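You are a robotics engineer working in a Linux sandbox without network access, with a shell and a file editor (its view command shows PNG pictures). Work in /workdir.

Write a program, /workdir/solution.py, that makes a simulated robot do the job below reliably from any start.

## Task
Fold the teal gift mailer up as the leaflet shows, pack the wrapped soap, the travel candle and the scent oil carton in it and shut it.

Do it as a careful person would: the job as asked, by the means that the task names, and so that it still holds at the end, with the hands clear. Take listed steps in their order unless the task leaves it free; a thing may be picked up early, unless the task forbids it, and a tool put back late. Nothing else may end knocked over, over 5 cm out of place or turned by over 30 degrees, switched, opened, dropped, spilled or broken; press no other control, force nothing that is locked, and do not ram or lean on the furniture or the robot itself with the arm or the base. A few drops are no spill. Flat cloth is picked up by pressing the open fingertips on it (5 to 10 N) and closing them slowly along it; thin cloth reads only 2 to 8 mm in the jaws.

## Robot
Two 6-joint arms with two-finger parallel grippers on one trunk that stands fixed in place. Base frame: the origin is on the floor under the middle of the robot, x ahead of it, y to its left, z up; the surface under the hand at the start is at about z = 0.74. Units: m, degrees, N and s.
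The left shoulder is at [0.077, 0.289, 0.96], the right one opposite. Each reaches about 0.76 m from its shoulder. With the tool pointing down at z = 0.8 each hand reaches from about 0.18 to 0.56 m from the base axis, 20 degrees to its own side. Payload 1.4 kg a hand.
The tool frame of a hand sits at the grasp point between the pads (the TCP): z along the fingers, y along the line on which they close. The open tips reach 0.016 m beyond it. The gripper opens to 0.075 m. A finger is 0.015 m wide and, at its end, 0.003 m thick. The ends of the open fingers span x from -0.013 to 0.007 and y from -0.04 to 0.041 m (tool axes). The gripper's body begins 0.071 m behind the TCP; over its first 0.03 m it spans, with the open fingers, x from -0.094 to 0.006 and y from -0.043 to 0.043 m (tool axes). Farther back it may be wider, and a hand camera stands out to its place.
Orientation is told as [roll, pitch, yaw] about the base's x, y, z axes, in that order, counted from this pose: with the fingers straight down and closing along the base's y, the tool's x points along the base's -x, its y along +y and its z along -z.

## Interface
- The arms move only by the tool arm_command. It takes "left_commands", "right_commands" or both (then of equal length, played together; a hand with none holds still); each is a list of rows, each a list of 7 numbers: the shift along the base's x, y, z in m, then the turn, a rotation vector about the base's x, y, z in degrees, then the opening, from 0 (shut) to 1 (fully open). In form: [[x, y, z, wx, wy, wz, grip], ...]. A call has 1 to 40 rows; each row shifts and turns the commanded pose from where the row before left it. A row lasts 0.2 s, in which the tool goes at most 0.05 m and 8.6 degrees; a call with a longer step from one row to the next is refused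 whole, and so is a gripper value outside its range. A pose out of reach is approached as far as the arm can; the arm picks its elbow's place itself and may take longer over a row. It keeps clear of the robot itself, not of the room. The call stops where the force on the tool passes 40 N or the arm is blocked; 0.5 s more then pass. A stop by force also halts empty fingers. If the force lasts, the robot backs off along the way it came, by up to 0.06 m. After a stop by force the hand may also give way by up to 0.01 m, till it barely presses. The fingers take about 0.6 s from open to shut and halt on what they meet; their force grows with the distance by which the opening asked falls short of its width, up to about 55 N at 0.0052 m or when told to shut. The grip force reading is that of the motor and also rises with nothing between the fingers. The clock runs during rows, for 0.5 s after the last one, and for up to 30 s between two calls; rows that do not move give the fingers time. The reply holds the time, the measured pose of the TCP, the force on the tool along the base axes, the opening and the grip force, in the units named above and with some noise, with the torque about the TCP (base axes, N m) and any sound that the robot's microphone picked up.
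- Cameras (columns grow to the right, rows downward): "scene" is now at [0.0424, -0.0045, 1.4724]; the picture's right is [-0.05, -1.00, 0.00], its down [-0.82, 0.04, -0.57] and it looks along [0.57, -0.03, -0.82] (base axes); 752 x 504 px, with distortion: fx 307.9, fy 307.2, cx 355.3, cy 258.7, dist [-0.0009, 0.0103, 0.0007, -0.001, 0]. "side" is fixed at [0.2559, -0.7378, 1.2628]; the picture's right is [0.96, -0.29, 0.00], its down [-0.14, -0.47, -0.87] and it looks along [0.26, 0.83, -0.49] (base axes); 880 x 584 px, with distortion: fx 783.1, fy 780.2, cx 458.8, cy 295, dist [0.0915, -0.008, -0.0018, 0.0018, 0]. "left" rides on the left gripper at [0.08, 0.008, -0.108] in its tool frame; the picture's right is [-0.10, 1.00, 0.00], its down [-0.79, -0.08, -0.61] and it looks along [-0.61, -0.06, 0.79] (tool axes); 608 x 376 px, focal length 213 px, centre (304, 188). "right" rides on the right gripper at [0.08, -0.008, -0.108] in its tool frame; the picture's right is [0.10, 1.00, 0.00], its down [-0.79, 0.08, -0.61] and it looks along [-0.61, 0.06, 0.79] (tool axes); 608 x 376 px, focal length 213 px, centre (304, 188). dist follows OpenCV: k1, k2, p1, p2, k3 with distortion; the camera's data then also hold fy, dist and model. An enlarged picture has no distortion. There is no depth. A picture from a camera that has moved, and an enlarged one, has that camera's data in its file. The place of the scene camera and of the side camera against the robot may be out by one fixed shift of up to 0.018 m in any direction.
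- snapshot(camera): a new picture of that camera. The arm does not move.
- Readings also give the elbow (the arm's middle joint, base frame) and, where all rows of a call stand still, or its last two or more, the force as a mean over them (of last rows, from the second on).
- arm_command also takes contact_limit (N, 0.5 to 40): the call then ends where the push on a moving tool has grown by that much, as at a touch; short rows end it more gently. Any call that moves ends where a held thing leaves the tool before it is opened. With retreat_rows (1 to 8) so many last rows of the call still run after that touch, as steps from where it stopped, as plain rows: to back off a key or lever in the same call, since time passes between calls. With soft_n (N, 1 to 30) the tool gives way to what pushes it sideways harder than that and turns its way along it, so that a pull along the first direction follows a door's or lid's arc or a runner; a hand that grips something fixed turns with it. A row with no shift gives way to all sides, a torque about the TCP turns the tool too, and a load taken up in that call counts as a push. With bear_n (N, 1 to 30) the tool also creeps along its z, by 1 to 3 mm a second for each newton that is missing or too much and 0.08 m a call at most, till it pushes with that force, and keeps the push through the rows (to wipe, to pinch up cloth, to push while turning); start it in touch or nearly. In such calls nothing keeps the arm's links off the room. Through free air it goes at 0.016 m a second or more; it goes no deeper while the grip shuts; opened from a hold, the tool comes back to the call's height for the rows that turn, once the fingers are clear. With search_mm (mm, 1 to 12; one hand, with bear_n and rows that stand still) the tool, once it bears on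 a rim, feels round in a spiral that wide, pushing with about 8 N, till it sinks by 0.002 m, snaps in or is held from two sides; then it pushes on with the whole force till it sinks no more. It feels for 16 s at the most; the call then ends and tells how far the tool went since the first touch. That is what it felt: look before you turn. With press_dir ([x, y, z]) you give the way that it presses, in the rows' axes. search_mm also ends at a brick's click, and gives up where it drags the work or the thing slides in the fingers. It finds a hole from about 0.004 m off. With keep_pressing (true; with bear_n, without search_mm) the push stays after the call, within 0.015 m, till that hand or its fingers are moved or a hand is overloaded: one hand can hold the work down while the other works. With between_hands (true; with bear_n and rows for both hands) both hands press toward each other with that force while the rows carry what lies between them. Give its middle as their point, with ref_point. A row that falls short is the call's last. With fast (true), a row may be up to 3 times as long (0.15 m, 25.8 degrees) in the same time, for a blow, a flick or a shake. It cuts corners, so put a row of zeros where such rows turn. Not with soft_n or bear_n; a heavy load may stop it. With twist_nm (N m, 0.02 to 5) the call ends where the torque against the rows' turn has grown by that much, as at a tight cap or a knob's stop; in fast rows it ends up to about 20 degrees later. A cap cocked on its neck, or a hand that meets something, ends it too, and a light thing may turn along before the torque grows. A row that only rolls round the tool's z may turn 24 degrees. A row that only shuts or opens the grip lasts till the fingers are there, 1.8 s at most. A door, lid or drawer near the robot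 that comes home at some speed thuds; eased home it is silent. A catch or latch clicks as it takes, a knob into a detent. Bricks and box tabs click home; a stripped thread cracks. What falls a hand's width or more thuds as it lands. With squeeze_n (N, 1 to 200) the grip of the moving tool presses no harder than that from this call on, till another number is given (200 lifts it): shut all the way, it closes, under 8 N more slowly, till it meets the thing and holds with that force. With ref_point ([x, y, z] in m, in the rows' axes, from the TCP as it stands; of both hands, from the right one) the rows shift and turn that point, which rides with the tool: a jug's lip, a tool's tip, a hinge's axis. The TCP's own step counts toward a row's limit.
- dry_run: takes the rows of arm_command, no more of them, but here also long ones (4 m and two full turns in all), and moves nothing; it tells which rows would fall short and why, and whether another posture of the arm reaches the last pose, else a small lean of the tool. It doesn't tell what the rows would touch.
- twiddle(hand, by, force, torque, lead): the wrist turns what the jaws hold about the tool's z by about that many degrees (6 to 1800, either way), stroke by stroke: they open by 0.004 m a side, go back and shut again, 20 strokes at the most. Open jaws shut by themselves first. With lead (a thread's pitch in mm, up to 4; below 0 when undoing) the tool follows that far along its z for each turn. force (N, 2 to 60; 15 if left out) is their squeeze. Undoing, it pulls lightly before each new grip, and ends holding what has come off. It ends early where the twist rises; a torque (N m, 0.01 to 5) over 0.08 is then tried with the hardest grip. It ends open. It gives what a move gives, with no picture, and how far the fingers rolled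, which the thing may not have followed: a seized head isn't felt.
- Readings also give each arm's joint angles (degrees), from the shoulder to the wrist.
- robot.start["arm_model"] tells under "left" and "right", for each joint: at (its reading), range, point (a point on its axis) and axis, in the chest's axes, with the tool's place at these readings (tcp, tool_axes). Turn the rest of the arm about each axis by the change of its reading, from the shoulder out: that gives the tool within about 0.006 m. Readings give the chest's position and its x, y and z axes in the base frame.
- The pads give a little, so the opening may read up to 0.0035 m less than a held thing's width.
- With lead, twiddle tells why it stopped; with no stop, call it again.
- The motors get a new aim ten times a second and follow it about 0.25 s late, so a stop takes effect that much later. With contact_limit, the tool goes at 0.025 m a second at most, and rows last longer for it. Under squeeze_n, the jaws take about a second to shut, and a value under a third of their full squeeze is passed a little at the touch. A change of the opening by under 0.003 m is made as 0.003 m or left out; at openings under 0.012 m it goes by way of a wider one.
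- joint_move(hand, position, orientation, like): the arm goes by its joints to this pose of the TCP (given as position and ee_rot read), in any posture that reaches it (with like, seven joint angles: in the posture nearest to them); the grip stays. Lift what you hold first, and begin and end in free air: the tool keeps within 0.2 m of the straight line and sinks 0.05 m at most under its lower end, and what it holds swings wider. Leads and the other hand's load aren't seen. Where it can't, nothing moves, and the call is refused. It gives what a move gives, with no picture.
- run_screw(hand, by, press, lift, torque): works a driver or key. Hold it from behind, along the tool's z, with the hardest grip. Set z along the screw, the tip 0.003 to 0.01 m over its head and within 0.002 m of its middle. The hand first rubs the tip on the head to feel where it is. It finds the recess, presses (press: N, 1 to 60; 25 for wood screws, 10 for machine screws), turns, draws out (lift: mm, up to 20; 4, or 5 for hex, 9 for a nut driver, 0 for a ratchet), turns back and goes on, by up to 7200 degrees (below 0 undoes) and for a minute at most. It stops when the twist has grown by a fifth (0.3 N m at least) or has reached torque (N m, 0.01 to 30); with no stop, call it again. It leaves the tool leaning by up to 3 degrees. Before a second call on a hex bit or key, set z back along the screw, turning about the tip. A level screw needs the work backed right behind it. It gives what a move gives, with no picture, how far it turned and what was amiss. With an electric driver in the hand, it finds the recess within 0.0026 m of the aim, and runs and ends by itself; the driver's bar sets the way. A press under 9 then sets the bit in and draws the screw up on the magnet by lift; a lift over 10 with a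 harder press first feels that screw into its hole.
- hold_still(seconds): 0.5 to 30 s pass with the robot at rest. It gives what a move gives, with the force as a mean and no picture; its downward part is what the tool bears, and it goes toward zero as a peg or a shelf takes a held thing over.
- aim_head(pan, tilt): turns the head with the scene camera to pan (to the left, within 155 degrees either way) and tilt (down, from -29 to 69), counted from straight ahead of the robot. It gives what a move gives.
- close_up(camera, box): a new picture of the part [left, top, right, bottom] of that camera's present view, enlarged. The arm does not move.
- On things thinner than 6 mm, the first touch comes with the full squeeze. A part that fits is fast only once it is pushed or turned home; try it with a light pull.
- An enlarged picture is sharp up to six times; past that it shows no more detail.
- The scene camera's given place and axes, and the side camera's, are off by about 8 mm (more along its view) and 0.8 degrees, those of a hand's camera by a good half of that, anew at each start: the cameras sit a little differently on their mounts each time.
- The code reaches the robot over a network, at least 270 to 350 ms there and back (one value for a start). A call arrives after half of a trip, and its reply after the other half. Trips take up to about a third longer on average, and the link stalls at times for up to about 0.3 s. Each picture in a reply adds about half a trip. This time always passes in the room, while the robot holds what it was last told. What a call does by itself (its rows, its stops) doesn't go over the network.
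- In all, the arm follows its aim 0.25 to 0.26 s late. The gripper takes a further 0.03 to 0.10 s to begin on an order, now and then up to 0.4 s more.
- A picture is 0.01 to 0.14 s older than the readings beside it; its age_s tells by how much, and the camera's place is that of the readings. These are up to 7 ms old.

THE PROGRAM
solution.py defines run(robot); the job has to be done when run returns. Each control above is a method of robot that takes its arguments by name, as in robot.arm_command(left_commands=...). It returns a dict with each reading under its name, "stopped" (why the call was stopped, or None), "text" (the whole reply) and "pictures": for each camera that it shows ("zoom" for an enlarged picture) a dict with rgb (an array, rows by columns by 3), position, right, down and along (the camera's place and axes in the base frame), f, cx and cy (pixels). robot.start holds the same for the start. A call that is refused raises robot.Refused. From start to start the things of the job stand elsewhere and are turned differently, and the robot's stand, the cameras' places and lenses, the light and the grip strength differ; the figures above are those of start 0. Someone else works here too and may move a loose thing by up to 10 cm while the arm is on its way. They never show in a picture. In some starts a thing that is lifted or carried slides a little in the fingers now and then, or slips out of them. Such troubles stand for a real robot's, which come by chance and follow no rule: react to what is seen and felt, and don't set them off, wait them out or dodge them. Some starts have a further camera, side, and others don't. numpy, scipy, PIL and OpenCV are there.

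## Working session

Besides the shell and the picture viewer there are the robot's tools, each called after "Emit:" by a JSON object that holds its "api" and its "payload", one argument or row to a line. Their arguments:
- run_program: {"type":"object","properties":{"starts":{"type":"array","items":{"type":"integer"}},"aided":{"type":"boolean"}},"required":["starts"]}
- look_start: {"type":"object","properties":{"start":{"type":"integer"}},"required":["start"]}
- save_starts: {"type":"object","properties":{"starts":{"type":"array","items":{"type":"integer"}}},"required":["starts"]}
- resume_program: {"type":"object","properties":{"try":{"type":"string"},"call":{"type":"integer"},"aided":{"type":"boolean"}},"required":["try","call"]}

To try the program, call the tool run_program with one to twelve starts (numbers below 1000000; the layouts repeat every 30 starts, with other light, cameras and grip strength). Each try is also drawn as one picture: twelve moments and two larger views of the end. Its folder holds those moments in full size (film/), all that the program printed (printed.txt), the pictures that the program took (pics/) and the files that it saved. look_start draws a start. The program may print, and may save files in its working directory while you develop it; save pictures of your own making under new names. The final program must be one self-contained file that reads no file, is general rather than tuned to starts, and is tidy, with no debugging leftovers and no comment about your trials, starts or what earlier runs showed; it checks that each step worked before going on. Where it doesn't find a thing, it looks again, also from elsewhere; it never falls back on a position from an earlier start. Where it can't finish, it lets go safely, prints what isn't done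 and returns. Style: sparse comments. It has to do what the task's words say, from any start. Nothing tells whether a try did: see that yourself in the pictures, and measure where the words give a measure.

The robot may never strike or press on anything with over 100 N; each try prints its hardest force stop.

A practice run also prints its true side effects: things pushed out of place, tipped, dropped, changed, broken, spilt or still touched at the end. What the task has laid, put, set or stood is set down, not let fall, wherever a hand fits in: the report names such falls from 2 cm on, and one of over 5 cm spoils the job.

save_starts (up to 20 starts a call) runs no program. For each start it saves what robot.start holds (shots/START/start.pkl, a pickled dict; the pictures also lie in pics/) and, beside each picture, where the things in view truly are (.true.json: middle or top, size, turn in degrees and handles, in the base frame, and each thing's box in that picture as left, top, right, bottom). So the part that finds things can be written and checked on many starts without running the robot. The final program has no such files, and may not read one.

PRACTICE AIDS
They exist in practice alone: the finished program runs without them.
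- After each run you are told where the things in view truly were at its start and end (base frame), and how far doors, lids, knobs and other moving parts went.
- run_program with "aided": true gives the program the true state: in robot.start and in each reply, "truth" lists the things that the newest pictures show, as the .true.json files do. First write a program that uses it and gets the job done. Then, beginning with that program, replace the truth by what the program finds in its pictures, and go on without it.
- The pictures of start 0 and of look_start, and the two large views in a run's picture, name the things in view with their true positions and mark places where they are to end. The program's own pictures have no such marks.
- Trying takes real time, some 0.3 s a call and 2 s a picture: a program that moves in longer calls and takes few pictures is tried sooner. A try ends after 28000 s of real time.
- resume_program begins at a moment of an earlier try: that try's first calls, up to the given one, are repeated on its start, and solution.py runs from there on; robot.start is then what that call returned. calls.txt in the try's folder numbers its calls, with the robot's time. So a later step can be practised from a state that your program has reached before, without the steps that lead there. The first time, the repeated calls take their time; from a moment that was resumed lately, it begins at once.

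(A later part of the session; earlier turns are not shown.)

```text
  bearing r:[-10. -86.  63.] F[ -0.7  -0.5 -21. ] | Rou=90 Rto=88 Rin=92 |  
  look 447 [429.   77.1   2.3] 0.74/264 lid=35 | off [19.  -2.9  0.3] lid 35!=31 Lto 80!=92 Lin 100!=87
  lid 32.0 68.7
== tuck_in1 call 451 t=982
  landed 1.2 r:[-11. -88.  62.] F[ 0.3  0.7 -1.5] | back=91 lid=31 Rou=90 Rto=90 Rin=90 |  
  bearing r:[-11. -89.  60.] F[ -0.9  -0.7 -20.6] |  |  
  stage 4.2 l:[-19. -21. 103.] F[ 1.9 -0.2 -2.1] | back=90 lid=48 tuck=119 | [410.  80.   2.] 
   hidden 0.0
  stage 3.5 l:[-24. -22.  84.] F[-0.   0.5 -2. ] | lid=60 tuck=123 | [410.  80.   2.] 
   hidden 0.0
  stage 3.2 l:[-24. -22.  73.] F[-1.   1.  -0.4] | back=91 lid=67 tuck=120 Rou=90 | [410.  80.   2.] 
   hidden 0.0
  ! 482 arm_command stopped in row 3 (left hand): the held thing left the tool; the commanded pose is now the measured one []
  over l:[-43. -16.  67.] F[-1.3  0.6 -0.1] r:[ -9. -87.  63.] F[-0.1 -0.4 -1.8] | lid=84 tuck=96 Rou=90 | [413.  80.   3.] 
  over l:[-42. -16.  72.] F[-1.1  0.5 -1. ] | lid=85 tuck=94 | [413.  80.   3.] 
  pressed 1.7 l:[-41. -17.  66.] F[ -0.8  -1.6 -18.7] r:[ -33. -118.  105.] F[-0.7 -1.   1.7] | lid=91 tuck=88 | [413.  80.   3.] 
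  look 492 [431.8  76.9   3. ] 0.57/166 lid=90 tuck=88 | off [18.8 -3.1  0. ] Lto 80!=92 Lin 100!=87
  lid 86.9 88
The mailer is folded, packed and shut.
== end call 496 t=1049
END front=89 back=91 lid=91 tuck=88 Lfrea=90 Lbaea=90 Lou=90 Lto=92 Lin=87 Lwi=96 Rfrea=90 Rbaea=90 Rou=90 Rto=90 Rin=90 Rwi=94

start 183: the program ran to its end; ended at 1068 s after 497 calls; force stops 0; side effects: none; picture: runs/099_start183/film.png
truly, at the start (base frame, m): teal gift mailer middle [0.424, 0.196, 0.741], turned -98.0 degrees; wrapped soap middle [0.323, -0.21, 0.759], turned -77.0 degrees; teal gift mailer inside top [0.428, 0.195, 0.743], turned -98.0 degrees; travel candle middle [0.413, -0.198, 0.761], turned -80.0 degrees; scent oil carton middle [0.495, -0.176, 0.761], turned -85.0 degrees; teal gift mailer right front ear middle [0.33, 0.094, 0.741], turned to -0.0 degrees (shut 90.0, open 0.0); teal gift mailer front wall middle [0.344, 0.207, 0.741], turned to 0.0 degrees (shut 90.0, open 0.0); teal gift mailer right outer wall middle [0.408, 0.076, 0.741], turned to -0.0 degrees (shut 90.0, open 0.0); teal gift mailer right wall top middle [0.404, 0.045, 0.741], turned to 0.0 degrees (shut 90.0, open 0.0); teal gift mailer right inner wall middle [0.4, 0.015, 0.741], turned to 0.0 degrees (shut 90.0, open 0.0); teal gift mailer right back ear middle [0.489, 0.073, 0.741], turned to 0.0 degrees (shut 90.0, open 0.0); teal gift mailer left front ear middle [0.36, 0.319, 0.741], turned to -0.0 degrees (shut 90.0, open 0.0); teal gift mailer back wall middle [0.505, 0.185, 0.741], turned to -0.0 degrees (shut 90.0, open 0.0); teal gift mailer left outer wall middle [0.44, 0.316, 0.741], turned to -0.0 degrees (shut 90.0, open 0.0); gift goods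 board middle [0.412, -0.194, 0.744], turned -80.0 degrees; teal gift mailer left wall top middle [0.444, 0.346, 0.741], turned to 0.0 degrees (shut 90.0, open 0.0)
truly, at the end (base frame, m): teal gift mailer middle [0.411, 0.09, 0.741], turned -89.0 degrees; wrapped soap middle [0.41, 0.044, 0.753], turned -178.0 degrees; teal gift mailer inside top [0.415, 0.09, 0.743], turned -89.0 degrees; travel candle middle [0.427, 0.102, 0.755], turned -97.0 degrees; scent oil carton middle [0.412, 0.143, 0.755], turned -175.0 degrees; teal gift mailer left wall top middle [0.41, 0.18, 0.796], turned to 92.7 degrees (shut 90.0, open 0.0); teal gift mailer left front ear middle [0.379, 0.179, 0.768], turned to 89.5 degrees (shut 90.0, open 0.0); gift goods board middle [0.412, -0.194, 0.744], turned -80.0 degrees; teal gift mailer left outer wall middle [0.41, 0.183, 0.769], turned to 89.5 degrees (shut 90.0, open 0.0); teal gift mailer left inner wall middle [0.41, 0.176, 0.769], turned to 86.6 degrees (shut 90.0, open 0.0); teal gift mailer left lid wing middle [0.41, 0.171, 0.774], turned to 92.9 degrees (shut 90.0, open 0.0); teal gift mailer left back ear middle [0.439, 0.18, 0.767], turned to 89.5 degrees (shut 90.0, open 0.0); teal gift mailer front wall middle [0.357, 0.089, 0.769], turned to 89.1 degrees (shut 90.0, open 0.0); teal gift mailer tuck flap middle [0.36, 0.089, 0.768], turned to 88.3 degrees (shut 90.0, open 0.0); teal gift mailer lid middle [0.412, 0.09, 0.794], turned to 91.2 degrees (shut 90.0, open 0.0); teal gift mailer back wall middle [0.465, 0.091, 0.769], turned to 91.3 degrees (shut 90.0, open 0.0)
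truly, parts that move: teal gift mailer right front ear turns from 90 (shut) to 0 (open) degrees: -0 at the start, -39 to 163.8 on the way, 89.5 at the end; teal gift mailer front wall turns from 90 (shut) to 0 (open) degrees: 0 at the start, 0 to 150.1 on the way, 89.1 at the end; teal gift mailer right outer wall turns from 90 (shut) to 0 (open) degrees: -0 at the start, -0.1 to 90.5 on the way, 89.5 at the end; teal gift mailer right wall top turns from 90 (shut) to 0 (open) degrees: 0 at the start, -0.2 to 97.4 on the way, 83.9 at the end; teal gift mailer right inner wall turns from 90 (shut) to 0 (open) degrees: 0 at the start, 0 to 109.1 on the way, 95.3 at the end; teal gift mailer right back ear turns from 90 (shut) to 0 (open) degrees: 0 at the start, -35.4 to 161.9 on the way, 89.5 at the end; teal gift mailer left front ear turns from 90 (shut) to 0 (open) degrees: -0 at the start, -39 to 151.7 on the way, 89.5 at the end; teal gift mailer back wall turns from 90 (shut) to 0 (open) degrees: -0 at the start, -0.1 to 151 on the way, 91.3 at the end
.] F[ -1.2   2.3 -19.1] | Lto=95 Lin=86 |  
  astride 2.2 r:[ 58. -24. 172.] F[ 0.  -0.4  0.2] l:[-11.  87.  61.] F[ -1.2   2.4 -19.1] |  | [412.  90.   1.] 
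  tuck 2.2 r:[115. -26. 139.] F[ 3.5  1.1 -2. ] | back=85 lid=-35 tuck=121 | [412.  90.   1.] 
  eased r:[ 78. -25. 164.] F[-2.  -1.5  0.6] | back=89 lid=-16 tuck=66 | [412.  90.   1.] 
  look 367 [408.9 106.7   2. ] 0.75/331 lid=-14 tuck=65 | off [-3.1 16.7  1. ] Lto 80!=94 Lin 100!=86
== fold_wing-1 call 367 t=842
  peak r:[ 74. -48. 108.] F[ 2.2  0.7 -1. ] l:[-9. 88. 39.] F[ -1.    0.2 -12.4] | lid=-24 Lto=94 Lin=86 Rwi=172 | [411.  89.   1.] 
  look 399 [408.7 105.2   1.5] 0.75/316 Rwi=92 | off [-3.3 16.2  0.5] Lto 80!=93 Lin 100!=86
== fold_wing1 call 399 t=898
  peak l:[ 75.  52. 106.] F[ 1.9 -0.8 -1.3] r:[-17. -90.  41.] F[ -0.2  -0.1 -14.3] | lid=-26 Lto=93 Lwi=172 Rto=84 Rwi=94 | [412.  88.   1.] 
  look 429 [408.2 104.8   1.6] 0.71/310 Lwi=93 | off [-2.8 16.8  0.6] Lto 80!=93 Lin 100!=86
== crease_lid1 call 429 t=951
  landed -0.0 r:[-11. -88.  61.] F[ 0.4  0.9 -1.8] | lid=-15 Lwi=93 |  
  bearing r:[ -9. -88.  62.] F[ -0.9  -0.5 -21.3] |  |  
  look 452 [408.3 104.8   1.7] 0.55/172 lid=36 tuck=-1 | off [-2.7 16.8  0.7] tuck -1!=65 Lto 80!=93 Lin 100!=86
  lid 38.1 66.7
== tuck_in1 call 456 t=1003
  landed 1.0 r:[-11. -88.  61.] F[ 0.3  0.5 -1.2] | back=91 lid=36 |  
  bearing r:[-10. -89.  61.] F[ -0.7  -0.4 -20.7] |  |  
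  stage 1.5 l:[-22. -23. 101.] F[ 2.1  1.4 -0.2] | back=90 lid=53 tuck=116 | [411.  88.   1.] 
   hidden 0.0
  stage 2.9 l:[-24. -23.  82.] F[0.4 2.2 1.7] | lid=64 tuck=120 | [411.  88.   1.] 
   hidden 0.0
  stage 3.9 l:[-25. -23.  74.] F[ 0.2  1.  -1.3] | lid=68 tuck=119 | [411.  88.   1.] 
   hidden 0.0
  ! 483 arm_command stopped in row 5 (left hand): the held thing left the tool; the commanded pose is now the measured one []
  over l:[-39. -20.  73.] F[-1.   0.2 -1.8] r:[-10. -87.  61.] F[-0.  -0.6 -1.3] | back=91 lid=79 tuck=99 | [412.  90.   1.] 
  over l:[-43. -17.  75.] F[-1.   0.4 -1.8] | lid=84 tuck=96 | [411.  90.   1.] 
  pressed 2.3 l:[-43. -18.  66.] F[ -0.9  -0.9 -18.2] r:[ -34. -118.  105.] F[-0.7 -0.9  1.3] | lid=91 tuck=88 | [411.  90.   1.] 
  look 493 [407.7 105.9   1.7] 0.58/170 lid=90 tuck=88 | off [-3.3 15.9  0.7] back 88!=91 Lto 80!=93 Lin 100!=87
  lid 85.8 99
The mailer is folded, packed and shut.
== end call 497 t=1068
END front=89 back=91 lid=91 tuck=88 Lfrea=90 Lbaea=90 Lou=90 Lto=93 Lin=87 Lwi=93 Rfrea=90 Rbaea=90 Rou=90 Rto=84 Rin=95 Rwi=94

start 187: the program ran to its end; ended at 1015 s after 479 calls; force stops 0; side effects: none; picture: runs/099_start187/film.png
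truly, at the start (base frame, m): teal gift mailer middle [0.413, 0.17, 0.741], turned -123.0 degrees; wrapped soap middle [0.554, -0.14, 0.759], turned 137.0 degrees; teal gift mailer inside top [0.417, 0.168, 0.743], turned -123.0 degrees; travel candle middle [0.486, -0.199, 0.761], turned 134.0 degrees; scent oil carton middle [0.43, -0.263, 0.761], turned 129.0 degrees; teal gift mailer right front ear middle [0.284, 0.118, 0.741], turned to -0.0 degrees (shut 90.0, open 0.0); teal gift mailer right outer wall middle [0.348, 0.068, 0.741], turned to -0.0 degrees (shut 90.0, open 0.0); teal gift mailer right wall top middle [0.331, 0.042, 0.741], turned to 0.0 degrees (shut 90.0, open 0.0); teal gift mailer right inner wall middle [0.315, 0.017, 0.741], turned to 0.0 degrees (shut 90.0, open 0.0); teal gift mailer front wall middle [0.345, 0.214, 0.741], turned to 0.0 degrees (shut 90.0, open 0.0); teal gift mailer right back ear middle [0.419, 0.031, 0.741], turned to 0.0 degrees (shut 90.0, open 0.0); teal gift mailer back wall middle [0.482, 0.125, 0.741], turned to -0.0 degrees (shut 90.0, open 0.0); teal gift mailer right lid wing middle [0.494, -0.004, 0.741], turned to 0.0 degrees (shut 90.0, open 0.0); teal gift mailer left front ear middle [0.407, 0.309, 0.741], turned to -0.0 degrees (shut 90.0, open 0.0); teal gift mailer lid middle [0.549, 0.082, 0.741], turned to -0.0 degrees (shut 90.0, open 0.0); teal gift mailer left outer wall middle [0.479, 0.271, 0.741], turned to -0.0 degrees (shut 90.0, open 0.0)
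truly, at the end (base frame, m): teal gift mailer middle [0.398, 0.094, 0.741], turned -90.0 degrees; wrapped soap middle [0.406, 0.044, 0.753], turned -179.0 degrees; teal gift mailer inside top [0.402, 0.094, 0.743], turned -90.0 degrees; travel candle middle [0.415, 0.103, 0.755], turned 122.0 degrees; scent oil carton middle [0.4, 0.143, 0.755], turned -177.0 degrees; teal gift mailer left wall top middle [0.397, 0.184, 0.796], turned to 92.9 degrees (shut 90.0, open 0.0); teal gift mailer left front ear middle [0.366, 0.184, 0.768], turned to 89.5 degrees (shut 90.0, open 0.0); teal gift mailer left outer wall middle [0.397, 0.187, 0.769], turned to 89.5 degrees (shut 90.0, open 0.0); teal gift mailer left inner wall middle [0.397, 0.18, 0.769], turned to 86.3 degrees (shut 90.0, open 0.0); teal gift mailer left lid wing middle [0.397, 0.175, 0.774], turned to 92.5 degrees (shut 90.0, open 0.0); teal gift mailer left back ear middle [0.427, 0.184, 0.767], turned to 89.5 degrees (shut 90.0, open 0.0); gift goods board middle [0.489, -0.202, 0.744], turned 134.0 degrees; teal gift mailer front wall middle [0.343, 0.094, 0.769], turned to 89.1 degrees (shut 90.0, open 0.0); teal gift mailer tuck flap middle [0.346, 0.094, 0.768], turned to 88.3 degrees (shut 90.0, open 0.0); teal gift mailer lid middle [0.398, 0.094, 0.794], turned to 91.2 degrees (shut 90.0, open 0.0); teal gift mailer back wall middle [0.451, 0.094, 0.769], turned to 91.3 degrees (shut 90.0, open 0.0)
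truly, parts that move: teal gift mailer right front ear turns from 90 (shut) to 0 (open) degrees: -0 at the start, -52.3 to 162.5 on the way, 89.5 at the end; teal gift mailer right outer wall turns from 90 (shut) to 0 (open) degrees: -0 at the start, -0.1 to 90.5 on the way, 89.5 at the end; teal gift mailer right wall top turns from 90 (shut) to 0 (open) degrees: 0 at the start, -0.2 to 98 on the way, 91.8 at the end; teal gift mailer right inner wall turns from 90 (shut) to 0 (open) degrees: 0 at the start, 0 to 110.7 on the way, 87.4 at the end; teal gift mailer front wall turns from 90 (shut) to 0 (open) degrees: 0 at the start, 0 to 153.8 on the way, 89.1 at the end; teal gift mailer right back ear turns from 90 (shut) to 0 (open) degrees: 0 at the start, -28.3 to 164 on the way, 89.5 at the end; teal gift mailer back wall turns from 90 (shut) to 0 (open) degrees: -0 at the start, -0.1 to 149.5 on the way, 91.3 at the end; teal gift mailer right lid wing turns from 90 (shut) to 0 (open) degrees: 0 at the start, 0 to 172 on the way, 93 at the end
2.  0. -0.]
== fold_tuck1 call 336 t=758
  landed -1.2 l:[-11.  87.  62.] F[ 1.  -1.3 -2.7] |  |  
  bearing l:[-12.  87.  62.] F[ -0.1   0.  -22.1] | Lto=94 |  
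  astride 2.3 r:[ 58. -27. 172.] F[-0.7 -0.5 -0. ] l:[-12.  86.  61.] F[ -0.1   0.  -22.2] |  | [399.  95.   1.] 
  tuck 2.3 r:[117. -29. 138.] F[ 2.7  0.8 -2.2] | back=85 lid=-35 tuck=123 | [399.  95.   1.] 
  eased r:[ 79. -26. 164.] F[-2.9 -1.7  0.6] | back=89 lid=-17 tuck=68 | [399.  95.   1.] 
  look 353 [400.3 101.4   0.5] 0.78/325 lid=-14 tuck=65 | off [ 1.3  6.4 -0.5] Lto 80!=93 Lin 100!=86
== fold_wing-1 call 353 t=797
  peak r:[ 74. -49. 107.] F[ 2.6  1.4 -1.8] l:[-11.  88.  39.] F[ -0.4   0.4 -13.2] | lid=-25 tuck=66 Rwi=172 | [399.  95.   0.] 
  look 383 [399.7 100.8   0.2] 0.80/358 Rwi=92 | off [0.7 5.8 0.2] Lto 80!=93 Lin 100!=86
== fold_wing1 call 383 t=850
  peak l:[ 74.  51. 105.] F[ 3.  -1.9 -1.6] r:[-18. -90.  39.] F[ -0.8  -0.3 -13.7] | lid=-26 Lto=93 Lwi=172 Rto=83 Rwi=93 | [398.  94.   0.] 
  look 413 [399.2  99.8   0.1] 0.80/348 Lwi=92 | off [1.2 6.8 0.1] Lto 80!=93 Lin 100!=86
== crease_lid1 call 413 t=903
  landed 0.9 r:[-11. -87.  61.] F[ 0.3  0.8 -1.5] | lid=-16 Lwi=93 |  
  bearing r:[-10. -89.  60.] F[ -0.7  -0.3 -21. ] | Rto=90 Rin=90 |  
  look 434 [399.3  99.8   0.2] 0.70/231 lid=36 | off [1.3 5.8 0.2] lid 36!=32 Lto 80!=93 Lin 100!=86
  lid 32.4 68.5
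== tuck_in1 call 438 t=952
  landed 0.2 r:[-11. -89.  62.] F[ 0.4  1.1 -2.1] | back=91 lid=32 Rto=92 Rin=88 |  
  bearing r:[-10. -92.  59.] F[ -0.5   0.  -21.4] |  |  
  stage 3.5 l:[-20. -20. 102.] F[ 3.2 -0.6 -2.2] | back=90 lid=50 tuck=118 | [398.  94.   0.] 
   hidden 0.0
  stage 4.1 l:[-23. -21.  83.] F[ 0.5  0.8 -1.2] | lid=62 tuck=123 | [398.  94.   0.] 
   hidden 0.0
  stage 4.0 l:[-24. -22.  74.] F[ 1.  -0.  -2.8] | lid=69 tuck=119 | [398.  94.   0.] 
   hidden 0.0
  over l:[-31. -22.  77.] F[-2.   0.9 -1.7] r:[-10. -91.  61.] F[ -0.5  -0.1 -21.7] | back=91 lid=74 tuck=102 | [398.  94.   0.] 
  over l:[-37. -19.  76.] F[-1.3  0.6 -1.7] | lid=83 tuck=96 | [398.  94.   0.] 
  pressed 2.5 l:[-38. -20.  66.] F[ -1.3  -0.8 -18.3] r:[ -32. -123.  104.] F[-1.1 -1.8  2.5] | lid=91 tuck=88 | [398.  94.   0.] 
  look 475 [398.2 100.2   0.1] 0.62/179 lid=90 tuck=88 | off [0.2 6.2 0.1] back 88!=91 Lto 80!=93 Lin 100!=86
  lid 87.1 88
The mailer is folded, packed and shut.
== end call 479 t=1015
END front=89 back=91 lid=91 tuck=88 Lfrea=90 Lbaea=90 Lou=90 Lto=93 Lin=86 Lwi=92 Rfrea=90 Rbaea=90 Rou=90 Rto=92 Rin=87 Rwi=93

start 189: the program ran to its end; ended at 1049 s after 491 calls; force stops 0; side effects: none; picture: runs/099_start189/film.png
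truly, at the start (base frame, m): teal gift mailer middle [0.437, 0.034, 0.741], turned -137.0 degrees; wrapped soap middle [0.315, -0.282, 0.759], turned -102.0 degrees; teal gift mailer inside top [0.44, 0.031, 0.743], turned -137.0 degrees; travel candle middle [0.401, -0.309, 0.761], turned -105.0 degrees; scent oil carton middle [0.485, -0.324, 0.761], turned -110.0 degrees; teal gift mailer right front ear middle [0.299, 0.016, 0.741], turned to -0.0 degrees (shut 90.0, open 0.0); teal gift mailer right outer wall middle [0.348, -0.048, 0.741], turned to -0.0 degrees (shut 90.0, open 0.0); teal gift mailer right wall top middle [0.326, -0.069, 0.741], turned to 0.0 degrees (shut 90.0, open 0.0); teal gift mailer right inner wall middle [0.304, -0.09, 0.741], turned to 0.0 degrees (shut 90.0, open 0.0); teal gift mailer front wall middle [0.382, 0.094, 0.741], turned to 0.0 degrees (shut 90.0, open 0.0); teal gift mailer right back ear middle [0.408, -0.102, 0.741], turned to 0.0 degrees (shut 90.0, open 0.0); gift goods board middle [0.402, -0.305, 0.744], turned -105.0 degrees; teal gift mailer back wall middle [0.493, -0.026, 0.741], turned to -0.0 degrees (shut 90.0, open 0.0); teal gift mailer left front ear middle [0.466, 0.17, 0.741], turned to -0.0 degrees (shut 90.0, open 0.0); teal gift mailer left outer wall middle [0.526, 0.116, 0.741], turned to -0.0 degrees (shut 90.0, open 0.0); teal gift mailer right lid wing middle [0.473, -0.154, 0.741], turned to 0.0 degrees (shut 90.0, open 0.0)
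truly, at the end (base frame, m): teal gift mailer middle [0.418, 0.089, 0.741], turned -87.0 degrees; wrapped soap middle [0.417, 0.042, 0.753], turned -175.0 degrees; teal gift mailer inside top [0.422, 0.089, 0.743], turned -87.0 degrees; travel candle middle [0.435, 0.1, 0.755], turned -97.0 degrees; scent oil carton middle [0.413, 0.14, 0.755], turned -173.0 degrees; gift goods board middle [0.402, -0.305, 0.744], turned -105.0 degrees; teal gift mailer left wall top middle [0.413, 0.179, 0.796], turned to 92.2 degrees (shut 90.0, open 0.0); teal gift mailer left front ear middle [0.383, 0.177, 0.768], turned to 89.5 degrees (shut 90.0, open 0.0); teal gift mailer left outer wall middle [0.413, 0.182, 0.769], turned to 89.5 degrees (shut 90.0, open 0.0); teal gift mailer left inner wall middle [0.413, 0.175, 0.769], turned to 87.1 degrees (shut 90.0, open 0.0); teal gift mailer left lid wing middle [0.414, 0.17, 0.774], turned to 93.4 degrees (shut 90.0, open 0.0); teal gift mailer left back ear middle [0.443, 0.181, 0.767], turned to 89.5 degrees (shut 90.0, open 0.0); teal gift mailer front wall middle [0.364, 0.086, 0.769], turned to 89.2 degrees (shut 90.0, open 0.0); teal gift mailer tuck flap middle [0.367, 0.086, 0.768], turned to 88.3 degrees (shut 90.0, open 0.0); teal gift mailer lid middle [0.419, 0.089, 0.794], turned to 91.2 degrees (shut 90.0, open 0.0)
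truly, parts that move: teal gift mailer right front ear turns from 90 (shut) to 0 (open) degrees: -0 at the start, -40.2 to 169.2 on the way, 89.5 at the end; teal gift mailer right outer wall turns from 90 (shut) to 0 (open) degrees: -0 at the start, -0.1 to 90.5 on the way, 89.5 at the end; teal gift mailer right wall top turns from 90 (shut) to 0 (open) degrees: 0 at the start, 0 to 96.6 on the way, 93.7 at the end; teal gift mailer right inner wall turns from 90 (shut) to 0 (open) degrees: 0 at the start, -0.1 to 110.6 on the way, 85.6 at the end; teal gift mailer front wall turns from 90 (shut) to 0 (open) degrees: 0 at the start, 0 to 150.4 on the way, 89.2 at the end; teal gift mailer right back ear turns from 90 (shut) to 0 (open) degrees: 0 at the start, -25.6 to 164.2 on the way, 89.5 at the end; teal gift mailer back wall turns from 90 (shut) to 0 (open) degrees: -0 at the start, -0 to 148.2 on the way, 91.3 at the end; teal gift mailer left front ear turns from 90 (shut) to 0 (open) degrees: -0 at the start, -40.2 to 153.1 on the way, 89.5 at the end
 [416.  87.   2.] 
  tuck 2.2 r:[117. -25. 142.] F[ 1.2 -0.1 -1.8] | back=85 lid=-34 tuck=121 | [416.  87.   2.] 
  eased r:[ 79. -23. 165.] F[-2.7 -1.8  1.2] | back=89 lid=-16 tuck=66 Lou=90 | [416.  87.   2.] 
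  look 361 [412.8  75.8   2.2] 0.79/323 lid=-14 tuck=65 | off [ -3.2 -11.2   0.2] Lto 80!=93 Lin 100!=86
== fold_wing-1 call 361 t=820
  peak r:[ 74. -50. 104.] F[-0.1 -1.1  0. ] l:[-12.  90.  38.] F[ -0.3   0.1 -13.8] | lid=-26 Lou=90 Rwi=172 | [415.  88.   3.] 
  look 393 [412.3  75.9   2.3] 0.76/324 Lwi=0 Rwi=93 | off [ -2.7 -12.1  -0.7] Lto 80!=92 Lin 100!=87
== fold_wing1 call 393 t=876
  peak l:[ 75.  51. 107.] F[ 3.1 -1.6 -1.8] r:[-18. -87.  39.] F[ -0.4  -0.3 -13.5] | Lto=92 Lwi=172 Rto=83 Rwi=95 | [415.  88.   2.] 
  look 423 [412.5  76.7   2.1] 0.72/307 Lwi=93 | off [ -2.5 -11.3   0.1] Lto 80!=92 Lin 100!=87
== crease_lid1 call 423 t=931
  landed 3.4 r:[ -9. -85.  64.] F[ 0.7  0.8 -2.1] | lid=-15 Lwi=94 |  
  landed 1.4 r:[-10. -87.  64.] F[ 0.7  0.5 -1.6] |  |  
  bearing r:[ -9. -86.  63.] F[ -0.9  -1.5 -20.3] | Rto=95 Rin=86 |  
  look 447 [412.7  76.8   2.3] 0.57/179 lid=37 tuck=-2 | off [ -2.3 -11.2   0.3] tuck -2!=66 Lto 80!=92 Lin 100!=87
  lid 37.4 67.5
== tuck_in1 call 451 t=985
  landed 3.3 r:[ -9. -86.  62.] F[ 0.1  0.  -0.4] | back=91 lid=36 Rto=94 |  
  landed 0.1 r:[-11. -89.  62.] F[ 0.2  0.3 -0.7] |  |  
  bearing r:[-10. -89.  62.] F[ -0.7  -1.  -20.1] |  |  
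  stage 1.1 l:[-22. -22. 102.] F[ 3.4 -0.5 -2.3] | lid=52 tuck=115 | [415.  88.   2.] 
   hidden 0.0
  stage 3.9 l:[-23. -22.  83.] F[ 0.1  1.4 -0. ] | back=90 lid=62 tuck=123 | [415.  88.   2.] 
   hidden 0.0
  stage 3.8 l:[-24. -22.  74.] F[-0.3  0.5 -1.8] | lid=69 tuck=119 | [415.  88.   2.] 
   hidden 0.0
  ! 477 arm_command stopped in row 3 (left hand): the held thing left the tool; the commanded pose is now the measured one []
  over l:[-41. -17.  69.] F[-1.1  0.3 -1.1] r:[-10. -88.  61.] F[-0.  -0.5 -1.4] | back=91 lid=83 tuck=96 | [418.  89.   3.] 
  over l:[-41. -16.  73.] F[-1.2  0.5 -1.7] | lid=85 tuck=94 | [418.  89.   3.] 
  pressed 2.4 l:[-41. -18.  66.] F[ -0.9  -1.3 -18.4] r:[ -32. -120.  105.] F[-0.2 -0.2  0.4] | lid=91 tuck=88 | [418.  89.   3.] 
  look 487 [415.1  77.2   3.1] 0.56/166 lid=90 tuck=88 | off [ -2.9 -11.8   0.1] Lto 80!=92 Lin 100!=87
  lid 86.7 88
The mailer is folded, packed and shut.
== end call 491 t=1049
END front=89 back=91 lid=91 tuck=88 Lfrea=90 Lbaea=90 Lou=90 Lto=92 Lin=87 Lwi=93 Rfrea=90 Rbaea=90 Rou=90 Rto=94 Rin=86 Rwi=95

start 190: the program ran to its end; ended at 1093 s after 512 calls; force stops 0; side effects: none; picture: runs/099_start190/film.png
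truly, at the start (base frame, m): teal gift mailer middle [0.322, 0.096, 0.741], turned -50.0 degrees; wrapped soap middle [0.399, -0.338, 0.759], turned 22.0 degrees; teal gift mailer inside top [0.325, 0.099, 0.743], turned -50.0 degrees; travel candle middle [0.373, -0.252, 0.761], turned 19.0 degrees; scent oil carton middle [0.339, -0.174, 0.761], turned 14.0 degrees; teal gift mailer front wall middle [0.26, 0.044, 0.741], turned to 0.0 degrees (shut 90.0, open 0.0); teal gift mailer left front ear middle [0.188, 0.132, 0.741], turned to -0.0 degrees (shut 90.0, open 0.0); teal gift mailer right front ear middle [0.333, -0.042, 0.741], turned to -0.0 degrees (shut 90.0, open 0.0); teal gift mailer left outer wall middle [0.245, 0.189, 0.741], turned to -0.0 degrees (shut 90.0, open 0.0); teal gift mailer right outer wall middle [0.4, 0.003, 0.741], turned to -0.0 degrees (shut 90.0, open 0.0); gift goods board middle [0.37, -0.253, 0.744], turned 19.0 degrees; teal gift mailer back wall middle [0.385, 0.148, 0.741], turned to -0.0 degrees (shut 90.0, open 0.0); teal gift mailer left wall top middle [0.225, 0.213, 0.741], turned to -0.0 degrees (shut 90.0, open 0.0); teal gift mailer right wall top middle [0.419, -0.021, 0.741], turned to 0.0 degrees (shut 90.0, open 0.0); teal gift mailer left back ear middle [0.312, 0.235, 0.741], turned to 0.0 degrees (shut 90.0, open 0.0); teal gift mailer right back ear middle [0.457, 0.06, 0.741], turned to 0.0 degrees (shut 90.0, open 0.0)
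truly, at the end (base frame, m): teal gift mailer middle [0.417, 0.097, 0.741], turned -86.0 degrees; wrapped soap middle [0.419, 0.054, 0.753], turned 5.0 degrees; teal gift mailer inside top [0.421, 0.097, 0.743], turned -86.0 degrees; travel candle middle [0.432, 0.111, 0.755], turned 15.0 degrees; scent oil carton middle [0.414, 0.152, 0.755], turned 6.0 degrees; gift goods board middle [0.37, -0.253, 0.744], turned 19.0 degrees; teal gift mailer left wall top middle [0.41, 0.187, 0.796], turned to 93.0 degrees (shut 90.0, open 0.0); teal gift mailer left front ear middle [0.38, 0.185, 0.768], turned to 89.5 degrees (shut 90.0, open 0.0); teal gift mailer left outer wall middle [0.41, 0.19, 0.769], turned to 89.5 degrees (shut 90.0, open 0.0); teal gift mailer left inner wall middle [0.411, 0.183, 0.769], turned to 86.2 degrees (shut 90.0, open 0.0); teal gift mailer left lid wing middle [0.412, 0.178, 0.774], turned to 92.6 degrees (shut 90.0, open 0.0); teal gift mailer left back ear middle [0.44, 0.189, 0.767], turned to 89.5 degrees (shut 90.0, open 0.0); teal gift mailer front wall middle [0.362, 0.093, 0.769], turned to 89.2 degrees (shut 90.0, open 0.0); teal gift mailer tuck flap middle [0.365, 0.093, 0.768], turned to 88.3 degrees (shut 90.0, open 0.0); teal gift mailer lid middle [0.417, 0.097, 0.794], turned to 91.3 degrees (shut 90.0, open 0.0)
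truly, parts that move: teal gift mailer front wall turns from 90 (shut) to 0 (open) degrees: 0 at the start, 0 to 150.6 on the way, 89.2 at the end; teal gift mailer left front ear turns from 90 (shut) to 0 (open) degrees: -0 at the start, -40.7 to 152.4 on the way, 89.5 at the end; teal gift mailer right front ear turns from 90 (shut) to 0 (open) degrees: -0 at the start, -40.7 to 166.7 on the way, 89.5 at the end; teal gift mailer left outer wall turns from 90 (shut) to 0 (open) degrees: -0 at the start, -0.4 to 90.5 on the way, 89.5 at the end; teal gift mailer right outer wall turns from 90 (shut) to 0 (open) degrees: -0 at the start, -0.1 to 90.8 on the way, 89.5 at the end; teal gift mailer back wall turns from 90 (shut) to 0 (open) degrees: -0 at the start, -0 to 148.7 on the way, 91.3 at the end; teal gift mailer left wall top turns from 90 (shut) to 0 (open) degrees: -0 at the start, -0 to 98.4 on the way, 93 at the end; teal gift mailer right wall top turns from 90 (shut) to 0 (open) degrees: 0 at the start, 0 to 98.4 on the way, 93.7 at the end
.]/2 err[-1. -0. -0.]
== fold_tuck1 call 373 t=838
  landed -1.9 l:[-11.  86.  62.] F[ 0.2 -0.4 -0.8] |  |  
  bearing l:[-11.  87.  61.] F[ -1.    1.  -19.8] | Lto=95 Lin=85 |  
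  astride 2.3 r:[ 59. -24. 171.] F[-0.6 -0.9  0.3] l:[-11.  87.  61.] F[ -1.    1.  -19.8] |  | [417.  98.   3.] 
  tuck 2.3 r:[117. -26. 139.] F[ 1.8 -0.1 -1.8] | back=85 lid=-35 tuck=122 | [417.  98.   3.] 
  eased r:[ 79. -23. 164.] F[-3.8 -3.5  1.7] | back=89 lid=-17 tuck=67 | [417.  98.   3.] 
  look 390 [426.9  98.1   3.5] 0.77/313 lid=-15 tuck=66 | off [9.9 0.1 0.5] Lto 80!=95 Lin 100!=85
== fold_wing-1 call 390 t=878
  peak r:[ 75. -51. 106.] F[ 1.4  0.6 -0.5] l:[-12.  88.  41.] F[  0.7   0.2 -15.7] | lid=-25 Rwi=172 | [417.  97.   4.] 
  look 422 [426.4  97.1   3.8] 0.70/300 Rwi=93 | off [ 9.4  0.1 -0.2] Lto 80!=93 Lin 100!=86
== fold_wing1 call 422 t=933
  peak l:[ 74.  51. 106.] F[ 3.4 -2.  -1.9] r:[-17. -89.  40.] F[ -0.6  -0.2 -14. ] | lid=-26 Lto=93 Lwi=172 Rin=93 Rwi=93 | [416.  96.   4.] 
  look 450 [425.9  96.8   3.9] 0.68/292 Lwi=91 | off [ 9.9  0.8 -0.1] Lto 80!=93 Lin 100!=86
== crease_lid1 call 450 t=984
  landed 1.8 r:[-10. -86.  63.] F[ 0.7  0.9 -1.7] | lid=-15 Lwi=93 |  
  bearing r:[ -9. -87.  62.] F[ -0.8  -0.6 -21. ] | Rto=95 Rin=86 |  
  look 473 [426.2  97.1   3.9] 0.57/181 lid=36 tuck=-2 | off [10.2  0.1 -0.1] tuck -2!=66 Lto 80!=93 Lin 100!=86
  lid 37.8 68.2
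== tuck_in1 call 477 t=1036
  landed -0.0 r:[-10. -90.  62.] F[ 0.5  1.1 -1.6] | back=91 lid=36 |  
  bearing r:[ -9. -90.  61.] F[ -0.9  -0.4 -20.8] |  |  
  stage 1.6 l:[-24. -21. 102.] F[ 4.5 -1.3 -3.9] | back=90 lid=55 tuck=114 | [417.  97.   4.] 
   hidden 0.0
  stage 3.0 l:[-30. -21.  83.] F[ 6.  -2.5 -5.5] | lid=67 | [417.  97.   4.] 
   hidden 0.0
  stage 2.7 l:[-29. -21.  73.] F[ 5.1 -2.6 -6.3] | lid=71 tuck=109 | [417.  97.   4.] 
   hidden 0.0
  over l:[-40. -18.  74.] F[-1.  -0.3 -3.1] r:[-10. -90.  61.] F[ -0.9  -0.5 -20.7] | lid=78 tuck=99 | [417.  97.   4.] 
  over l:[-40. -18.  77.] F[-1.6  0.7 -1.9] | back=91 lid=82 tuck=96 Rto=94 | [417.  97.   4.] 
  pressed 2.6 l:[-40. -19.  66.] F[ -1.1  -0.7 -17.9] r:[ -34. -121.  102.] F[-1.4 -1.5  2.3] | lid=91 tuck=88 | [417.  97.   4.] 
  look 508 [425.7  96.9   3.8] 0.58/169 lid=90 tuck=88 | off [ 8.7 -0.1 -0.2] Lto 80!=93 Lin 100!=86
  lid 87.0 88
The mailer is folded, packed and shut.
== end call 512 t=1093
END front=89 back=91 lid=91 tuck=88 Lfrea=90 Lbaea=90 Lou=90 Lto=93 Lin=86 Lwi=93 Rfrea=90 Rbaea=90 Rou=90 Rto=94 Rin=86 Rwi=93

start 191: the program ran to its end; ended at 1149 s after 534 calls; force stops 0; side effects: none; picture: runs/099_start191/film.png
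truly, at the start (base frame, m): teal gift mailer middle [0.363, 0.286, 0.741], turned -64.0 degrees; wrapped soap middle [0.519, -0.092, 0.759], turned 105.0 degrees; teal gift mailer inside top [0.367, 0.288, 0.743], turned -64.0 degrees; travel candle middle [0.43, -0.107, 0.761], turned 102.0 degrees; scent oil carton middle [0.348, -0.132, 0.761], turned 97.0 degrees; teal gift mailer front wall middle [0.29, 0.251, 0.741], turned to 0.0 degrees (shut 90.0, open 0.0); teal gift mailer right front ear middle [0.34, 0.149, 0.741], turned to -0.0 degrees (shut 90.0, open 0.0); teal gift mailer right outer wall middle [0.416, 0.177, 0.741], turned to -0.0 degrees (shut 90.0, open 0.0); teal gift mailer left front ear middle [0.242, 0.354, 0.741], turned to -0.0 degrees (shut 90.0, open 0.0); teal gift mailer back wall middle [0.437, 0.322, 0.741], turned to -0.0 degrees (shut 90.0, open 0.0); teal gift mailer right wall top middle [0.429, 0.149, 0.741], turned to 0.0 degrees (shut 90.0, open 0.0); teal gift mailer left outer wall middle [0.311, 0.395, 0.741], turned to -0.0 degrees (shut 90.0, open 0.0); teal gift mailer right back ear middle [0.485, 0.219, 0.741], turned to 0.0 degrees (shut 90.0, open 0.0); teal gift mailer right inner wall middle [0.442, 0.122, 0.741], turned to 0.0 degrees (shut 90.0, open 0.0); teal gift mailer left wall top middle [0.297, 0.423, 0.741], turned to 0.0 degrees (shut 90.0, open 0.0); teal gift mailer left back ear middle [0.386, 0.423, 0.741], turned to 0.0 degrees (shut 90.0, open 0.0)
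truly, at the end (base frame, m): teal gift mailer middle [0.416, 0.097, 0.741], turned -88.0 degrees; wrapped soap middle [0.417, 0.056, 0.753], turned 3.0 degrees; teal gift mailer inside top [0.42, 0.097, 0.743], turned -88.0 degrees; travel candle middle [0.431, 0.112, 0.755], turned 76.0 degrees; scent oil carton middle [0.416, 0.154, 0.755], turned 7.0 degrees; teal gift mailer left wall top middle [0.412, 0.187, 0.796], turned to 92.1 degrees (shut 90.0, open 0.0); teal gift mailer left front ear middle [0.381, 0.186, 0.768], turned to 89.5 degrees (shut 90.0, open 0.0); teal gift mailer left outer wall middle [0.412, 0.191, 0.769], turned to 89.5 degrees (shut 90.0, open 0.0); teal gift mailer left inner wall middle [0.412, 0.184, 0.769], turned to 87.1 degrees (shut 90.0, open 0.0); teal gift mailer left lid wing middle [0.413, 0.177, 0.774], turned to 95.9 degrees (shut 90.0, open 0.0); teal gift mailer left back ear middle [0.442, 0.189, 0.767], turned to 89.5 degrees (shut 90.0, open 0.0); teal gift mailer front wall middle [0.362, 0.095, 0.769], turned to 89.1 degrees (shut 90.0, open 0.0); teal gift mailer tuck flap middle [0.365, 0.095, 0.768], turned to 88.3 degrees (shut 90.0, open 0.0); teal gift mailer lid middle [0.416, 0.097, 0.794], turned to 91.2 degrees (shut 90.0, open 0.0); gift goods board middle [0.431, -0.111, 0.744], turned 102.0 degrees; teal gift mailer back wall middle [0.469, 0.1, 0.769], turned to 91.3 degrees (shut 90.0, open 0.0)
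truly, parts that move: teal gift mailer front wall turns from 90 (shut) to 0 (open) degrees: 0 at the start, 0 to 153.6 on the way, 89.1 at the end; teal gift mailer right front ear turns from 90 (shut) to 0 (open) degrees: -0 at the start, -51.3 to 169.4 on the way, 89.5 at the end; teal gift mailer right outer wall turns from 90 (shut) to 0 (open) degrees: -0 at the start, -0.1 to 90.5 on the way, 89.5 at the end; teal gift mailer left front ear turns from 90 (shut) to 0 (open) degrees: -0 at the start, -51.3 to 151.9 on the way, 89.5 at the end; teal gift mailer back wall turns from 90 (shut) to 0 (open) degrees: -0 at the start, -0 to 150.9 on the way, 91.3 at the end; teal gift mailer right wall top turns from 90 (shut) to 0 (open) degrees: 0 at the start, 0 to 98.5 on the way, 87.7 at the end; teal gift mailer left outer wall turns from 90 (shut) to 0 (open) degrees: -0 at the start, -0.4 to 90.5 on the way, 89.5 at the end; teal gift mailer right back ear turns from 90 (shut) to 0 (open) degrees: 0 at the start, -34.3 to 164.7 on the way, 89.5 at the end
.    0.6 -22.2] |  | [417.  98.   3.] 
  tuck 2.3 r:[116. -27. 136.] F[ 1.3 -0.4 -1.4] | back=85 lid=-36 tuck=122 | [417.  98.   3.] 
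  eased r:[ 77. -24. 162.] F[-1.6 -1.7  0.8] | back=89 lid=-17 tuck=66 | [417.  99.   3.] 
  look 382 [410.9 119.9   2.8] 0.77/316 lid=-15 tuck=65 | off [-6.1 20.9 -0.2] Lto 80!=95 Lin 100!=85
== fold_wing-1 call 382 t=884
   HALTED the wing does not go round
  look 408 [409.4 119.1   2.5] 0.75/301 Rwi=55 | off [-6.6 21.1  0.5] Lto 80!=93 Lin 100!=86
== fold_wing-2 call 408 t=932
  peak r:[ 73. -48. 105.] F[ 0.6 -0.7 -0.3] l:[-12.  88.  40.] F[  0.1   0.3 -14.4] | lid=-24 Lto=94 Lin=87 Rwi=172 | [416.  97.   3.] 
  look 430 [409.5 118.5   2.5] 0.77/332 Rwi=91 | off [-6.5 21.5  0.5] Lto 80!=92 Lin 100!=87
== fold_wing1 call 430 t=974
  peak l:[ 74.  50. 106.] F[ 2.6 -2.6 -2. ] r:[-17. -89.  40.] F[ -0.7  -0.3 -13.7] | lid=-26 Lto=92 Lwi=172 Rwi=92 | [416.  97.   2.] 
  look 464 [409.7 118.9   2.4] 0.70/300 Lwi=95 | off [-6.3 21.9  0.4] Lto 80!=92 Lin 100!=87
== crease_lid1 call 464 t=1031
  landed 1.5 r:[-10. -87.  59.] F[-0.1 -0.1  0.1] | lid=-16 Lwi=96 |  
  bearing r:[ -8. -88.  59.] F[ -1.3  -1.2 -19.4] | Rto=86 Rin=94 |  
  look 486 [409.7 118.8   2.4] 0.61/231 lid=36 | off [-6.3 21.8  0.4] lid 36!=32 Lto 80!=92 Lin 100!=87
  lid 33.4 66.2
== tuck_in1 call 490 t=1081
  landed 2.5 r:[ -9. -87.  60.] F[-0.  -0.1 -0.2] | back=91 lid=32 Rto=88 Rin=92 |  
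  landed 1.0 r:[-10. -88.  60.] F[-0.  -0.2 -0.1] |  |  
  bearing r:[ -8. -90.  60.] F[ -1.   -1.2 -19.9] |  |  
  stage 3.5 l:[-20. -21. 102.] F[ 1.4  0.2 -1.2] | back=90 lid=48 tuck=120 | [416.  97.   2.] 
   hidden 0.0
  stage 2.5 l:[-24. -22.  83.] F[-0.4  0.3 -2.1] | back=91 lid=60 tuck=123 | [416.  97.   2.] 
   hidden 0.0
  stage 3.2 l:[-25. -21.  73.] F[ 0.3 -0.3 -2.4] | lid=67 tuck=119 | [416.  97.   2.] 
   hidden 0.0
  over l:[-38. -19.  73.] F[-1.8  0.7 -1.3] r:[ -9. -89.  62.] F[ -0.9  -1.2 -19.9] | lid=77 tuck=100 | [416.  97.   2.] 
  over l:[-37. -18.  75.] F[-1.6  0.6 -1.1] | lid=83 tuck=96 Rin=92 | [416.  97.   2.] 
  pressed 2.4 l:[-37. -19.  66.] F[ -1.2  -0.8 -17.5] r:[ -31. -119.  104.] F[-1.1 -1.5  2.5] | lid=91 tuck=88 | [416.  97.   2.] 
  look 530 [409.2 118.6   2.5] 0.59/174 lid=90 tuck=88 | off [-6.8 21.6  0.5] back 88!=91 Lto 80!=92 Lin 100!=87
  lid 87.7 88
The mailer is folded, packed and shut.
== end call 534 t=1149
END front=89 back=91 lid=91 tuck=88 Lfrea=90 Lbaea=90 Lou=90 Lto=92 Lin=87 Lwi=96 Rfrea=90 Rbaea=90 Rou=90 Rto=88 Rin=92 Rwi=92

start 193: the program ran to its end; ended at 1043 s after 512 calls; force stops 0; side effects: none; picture: runs/099_start193/film.png
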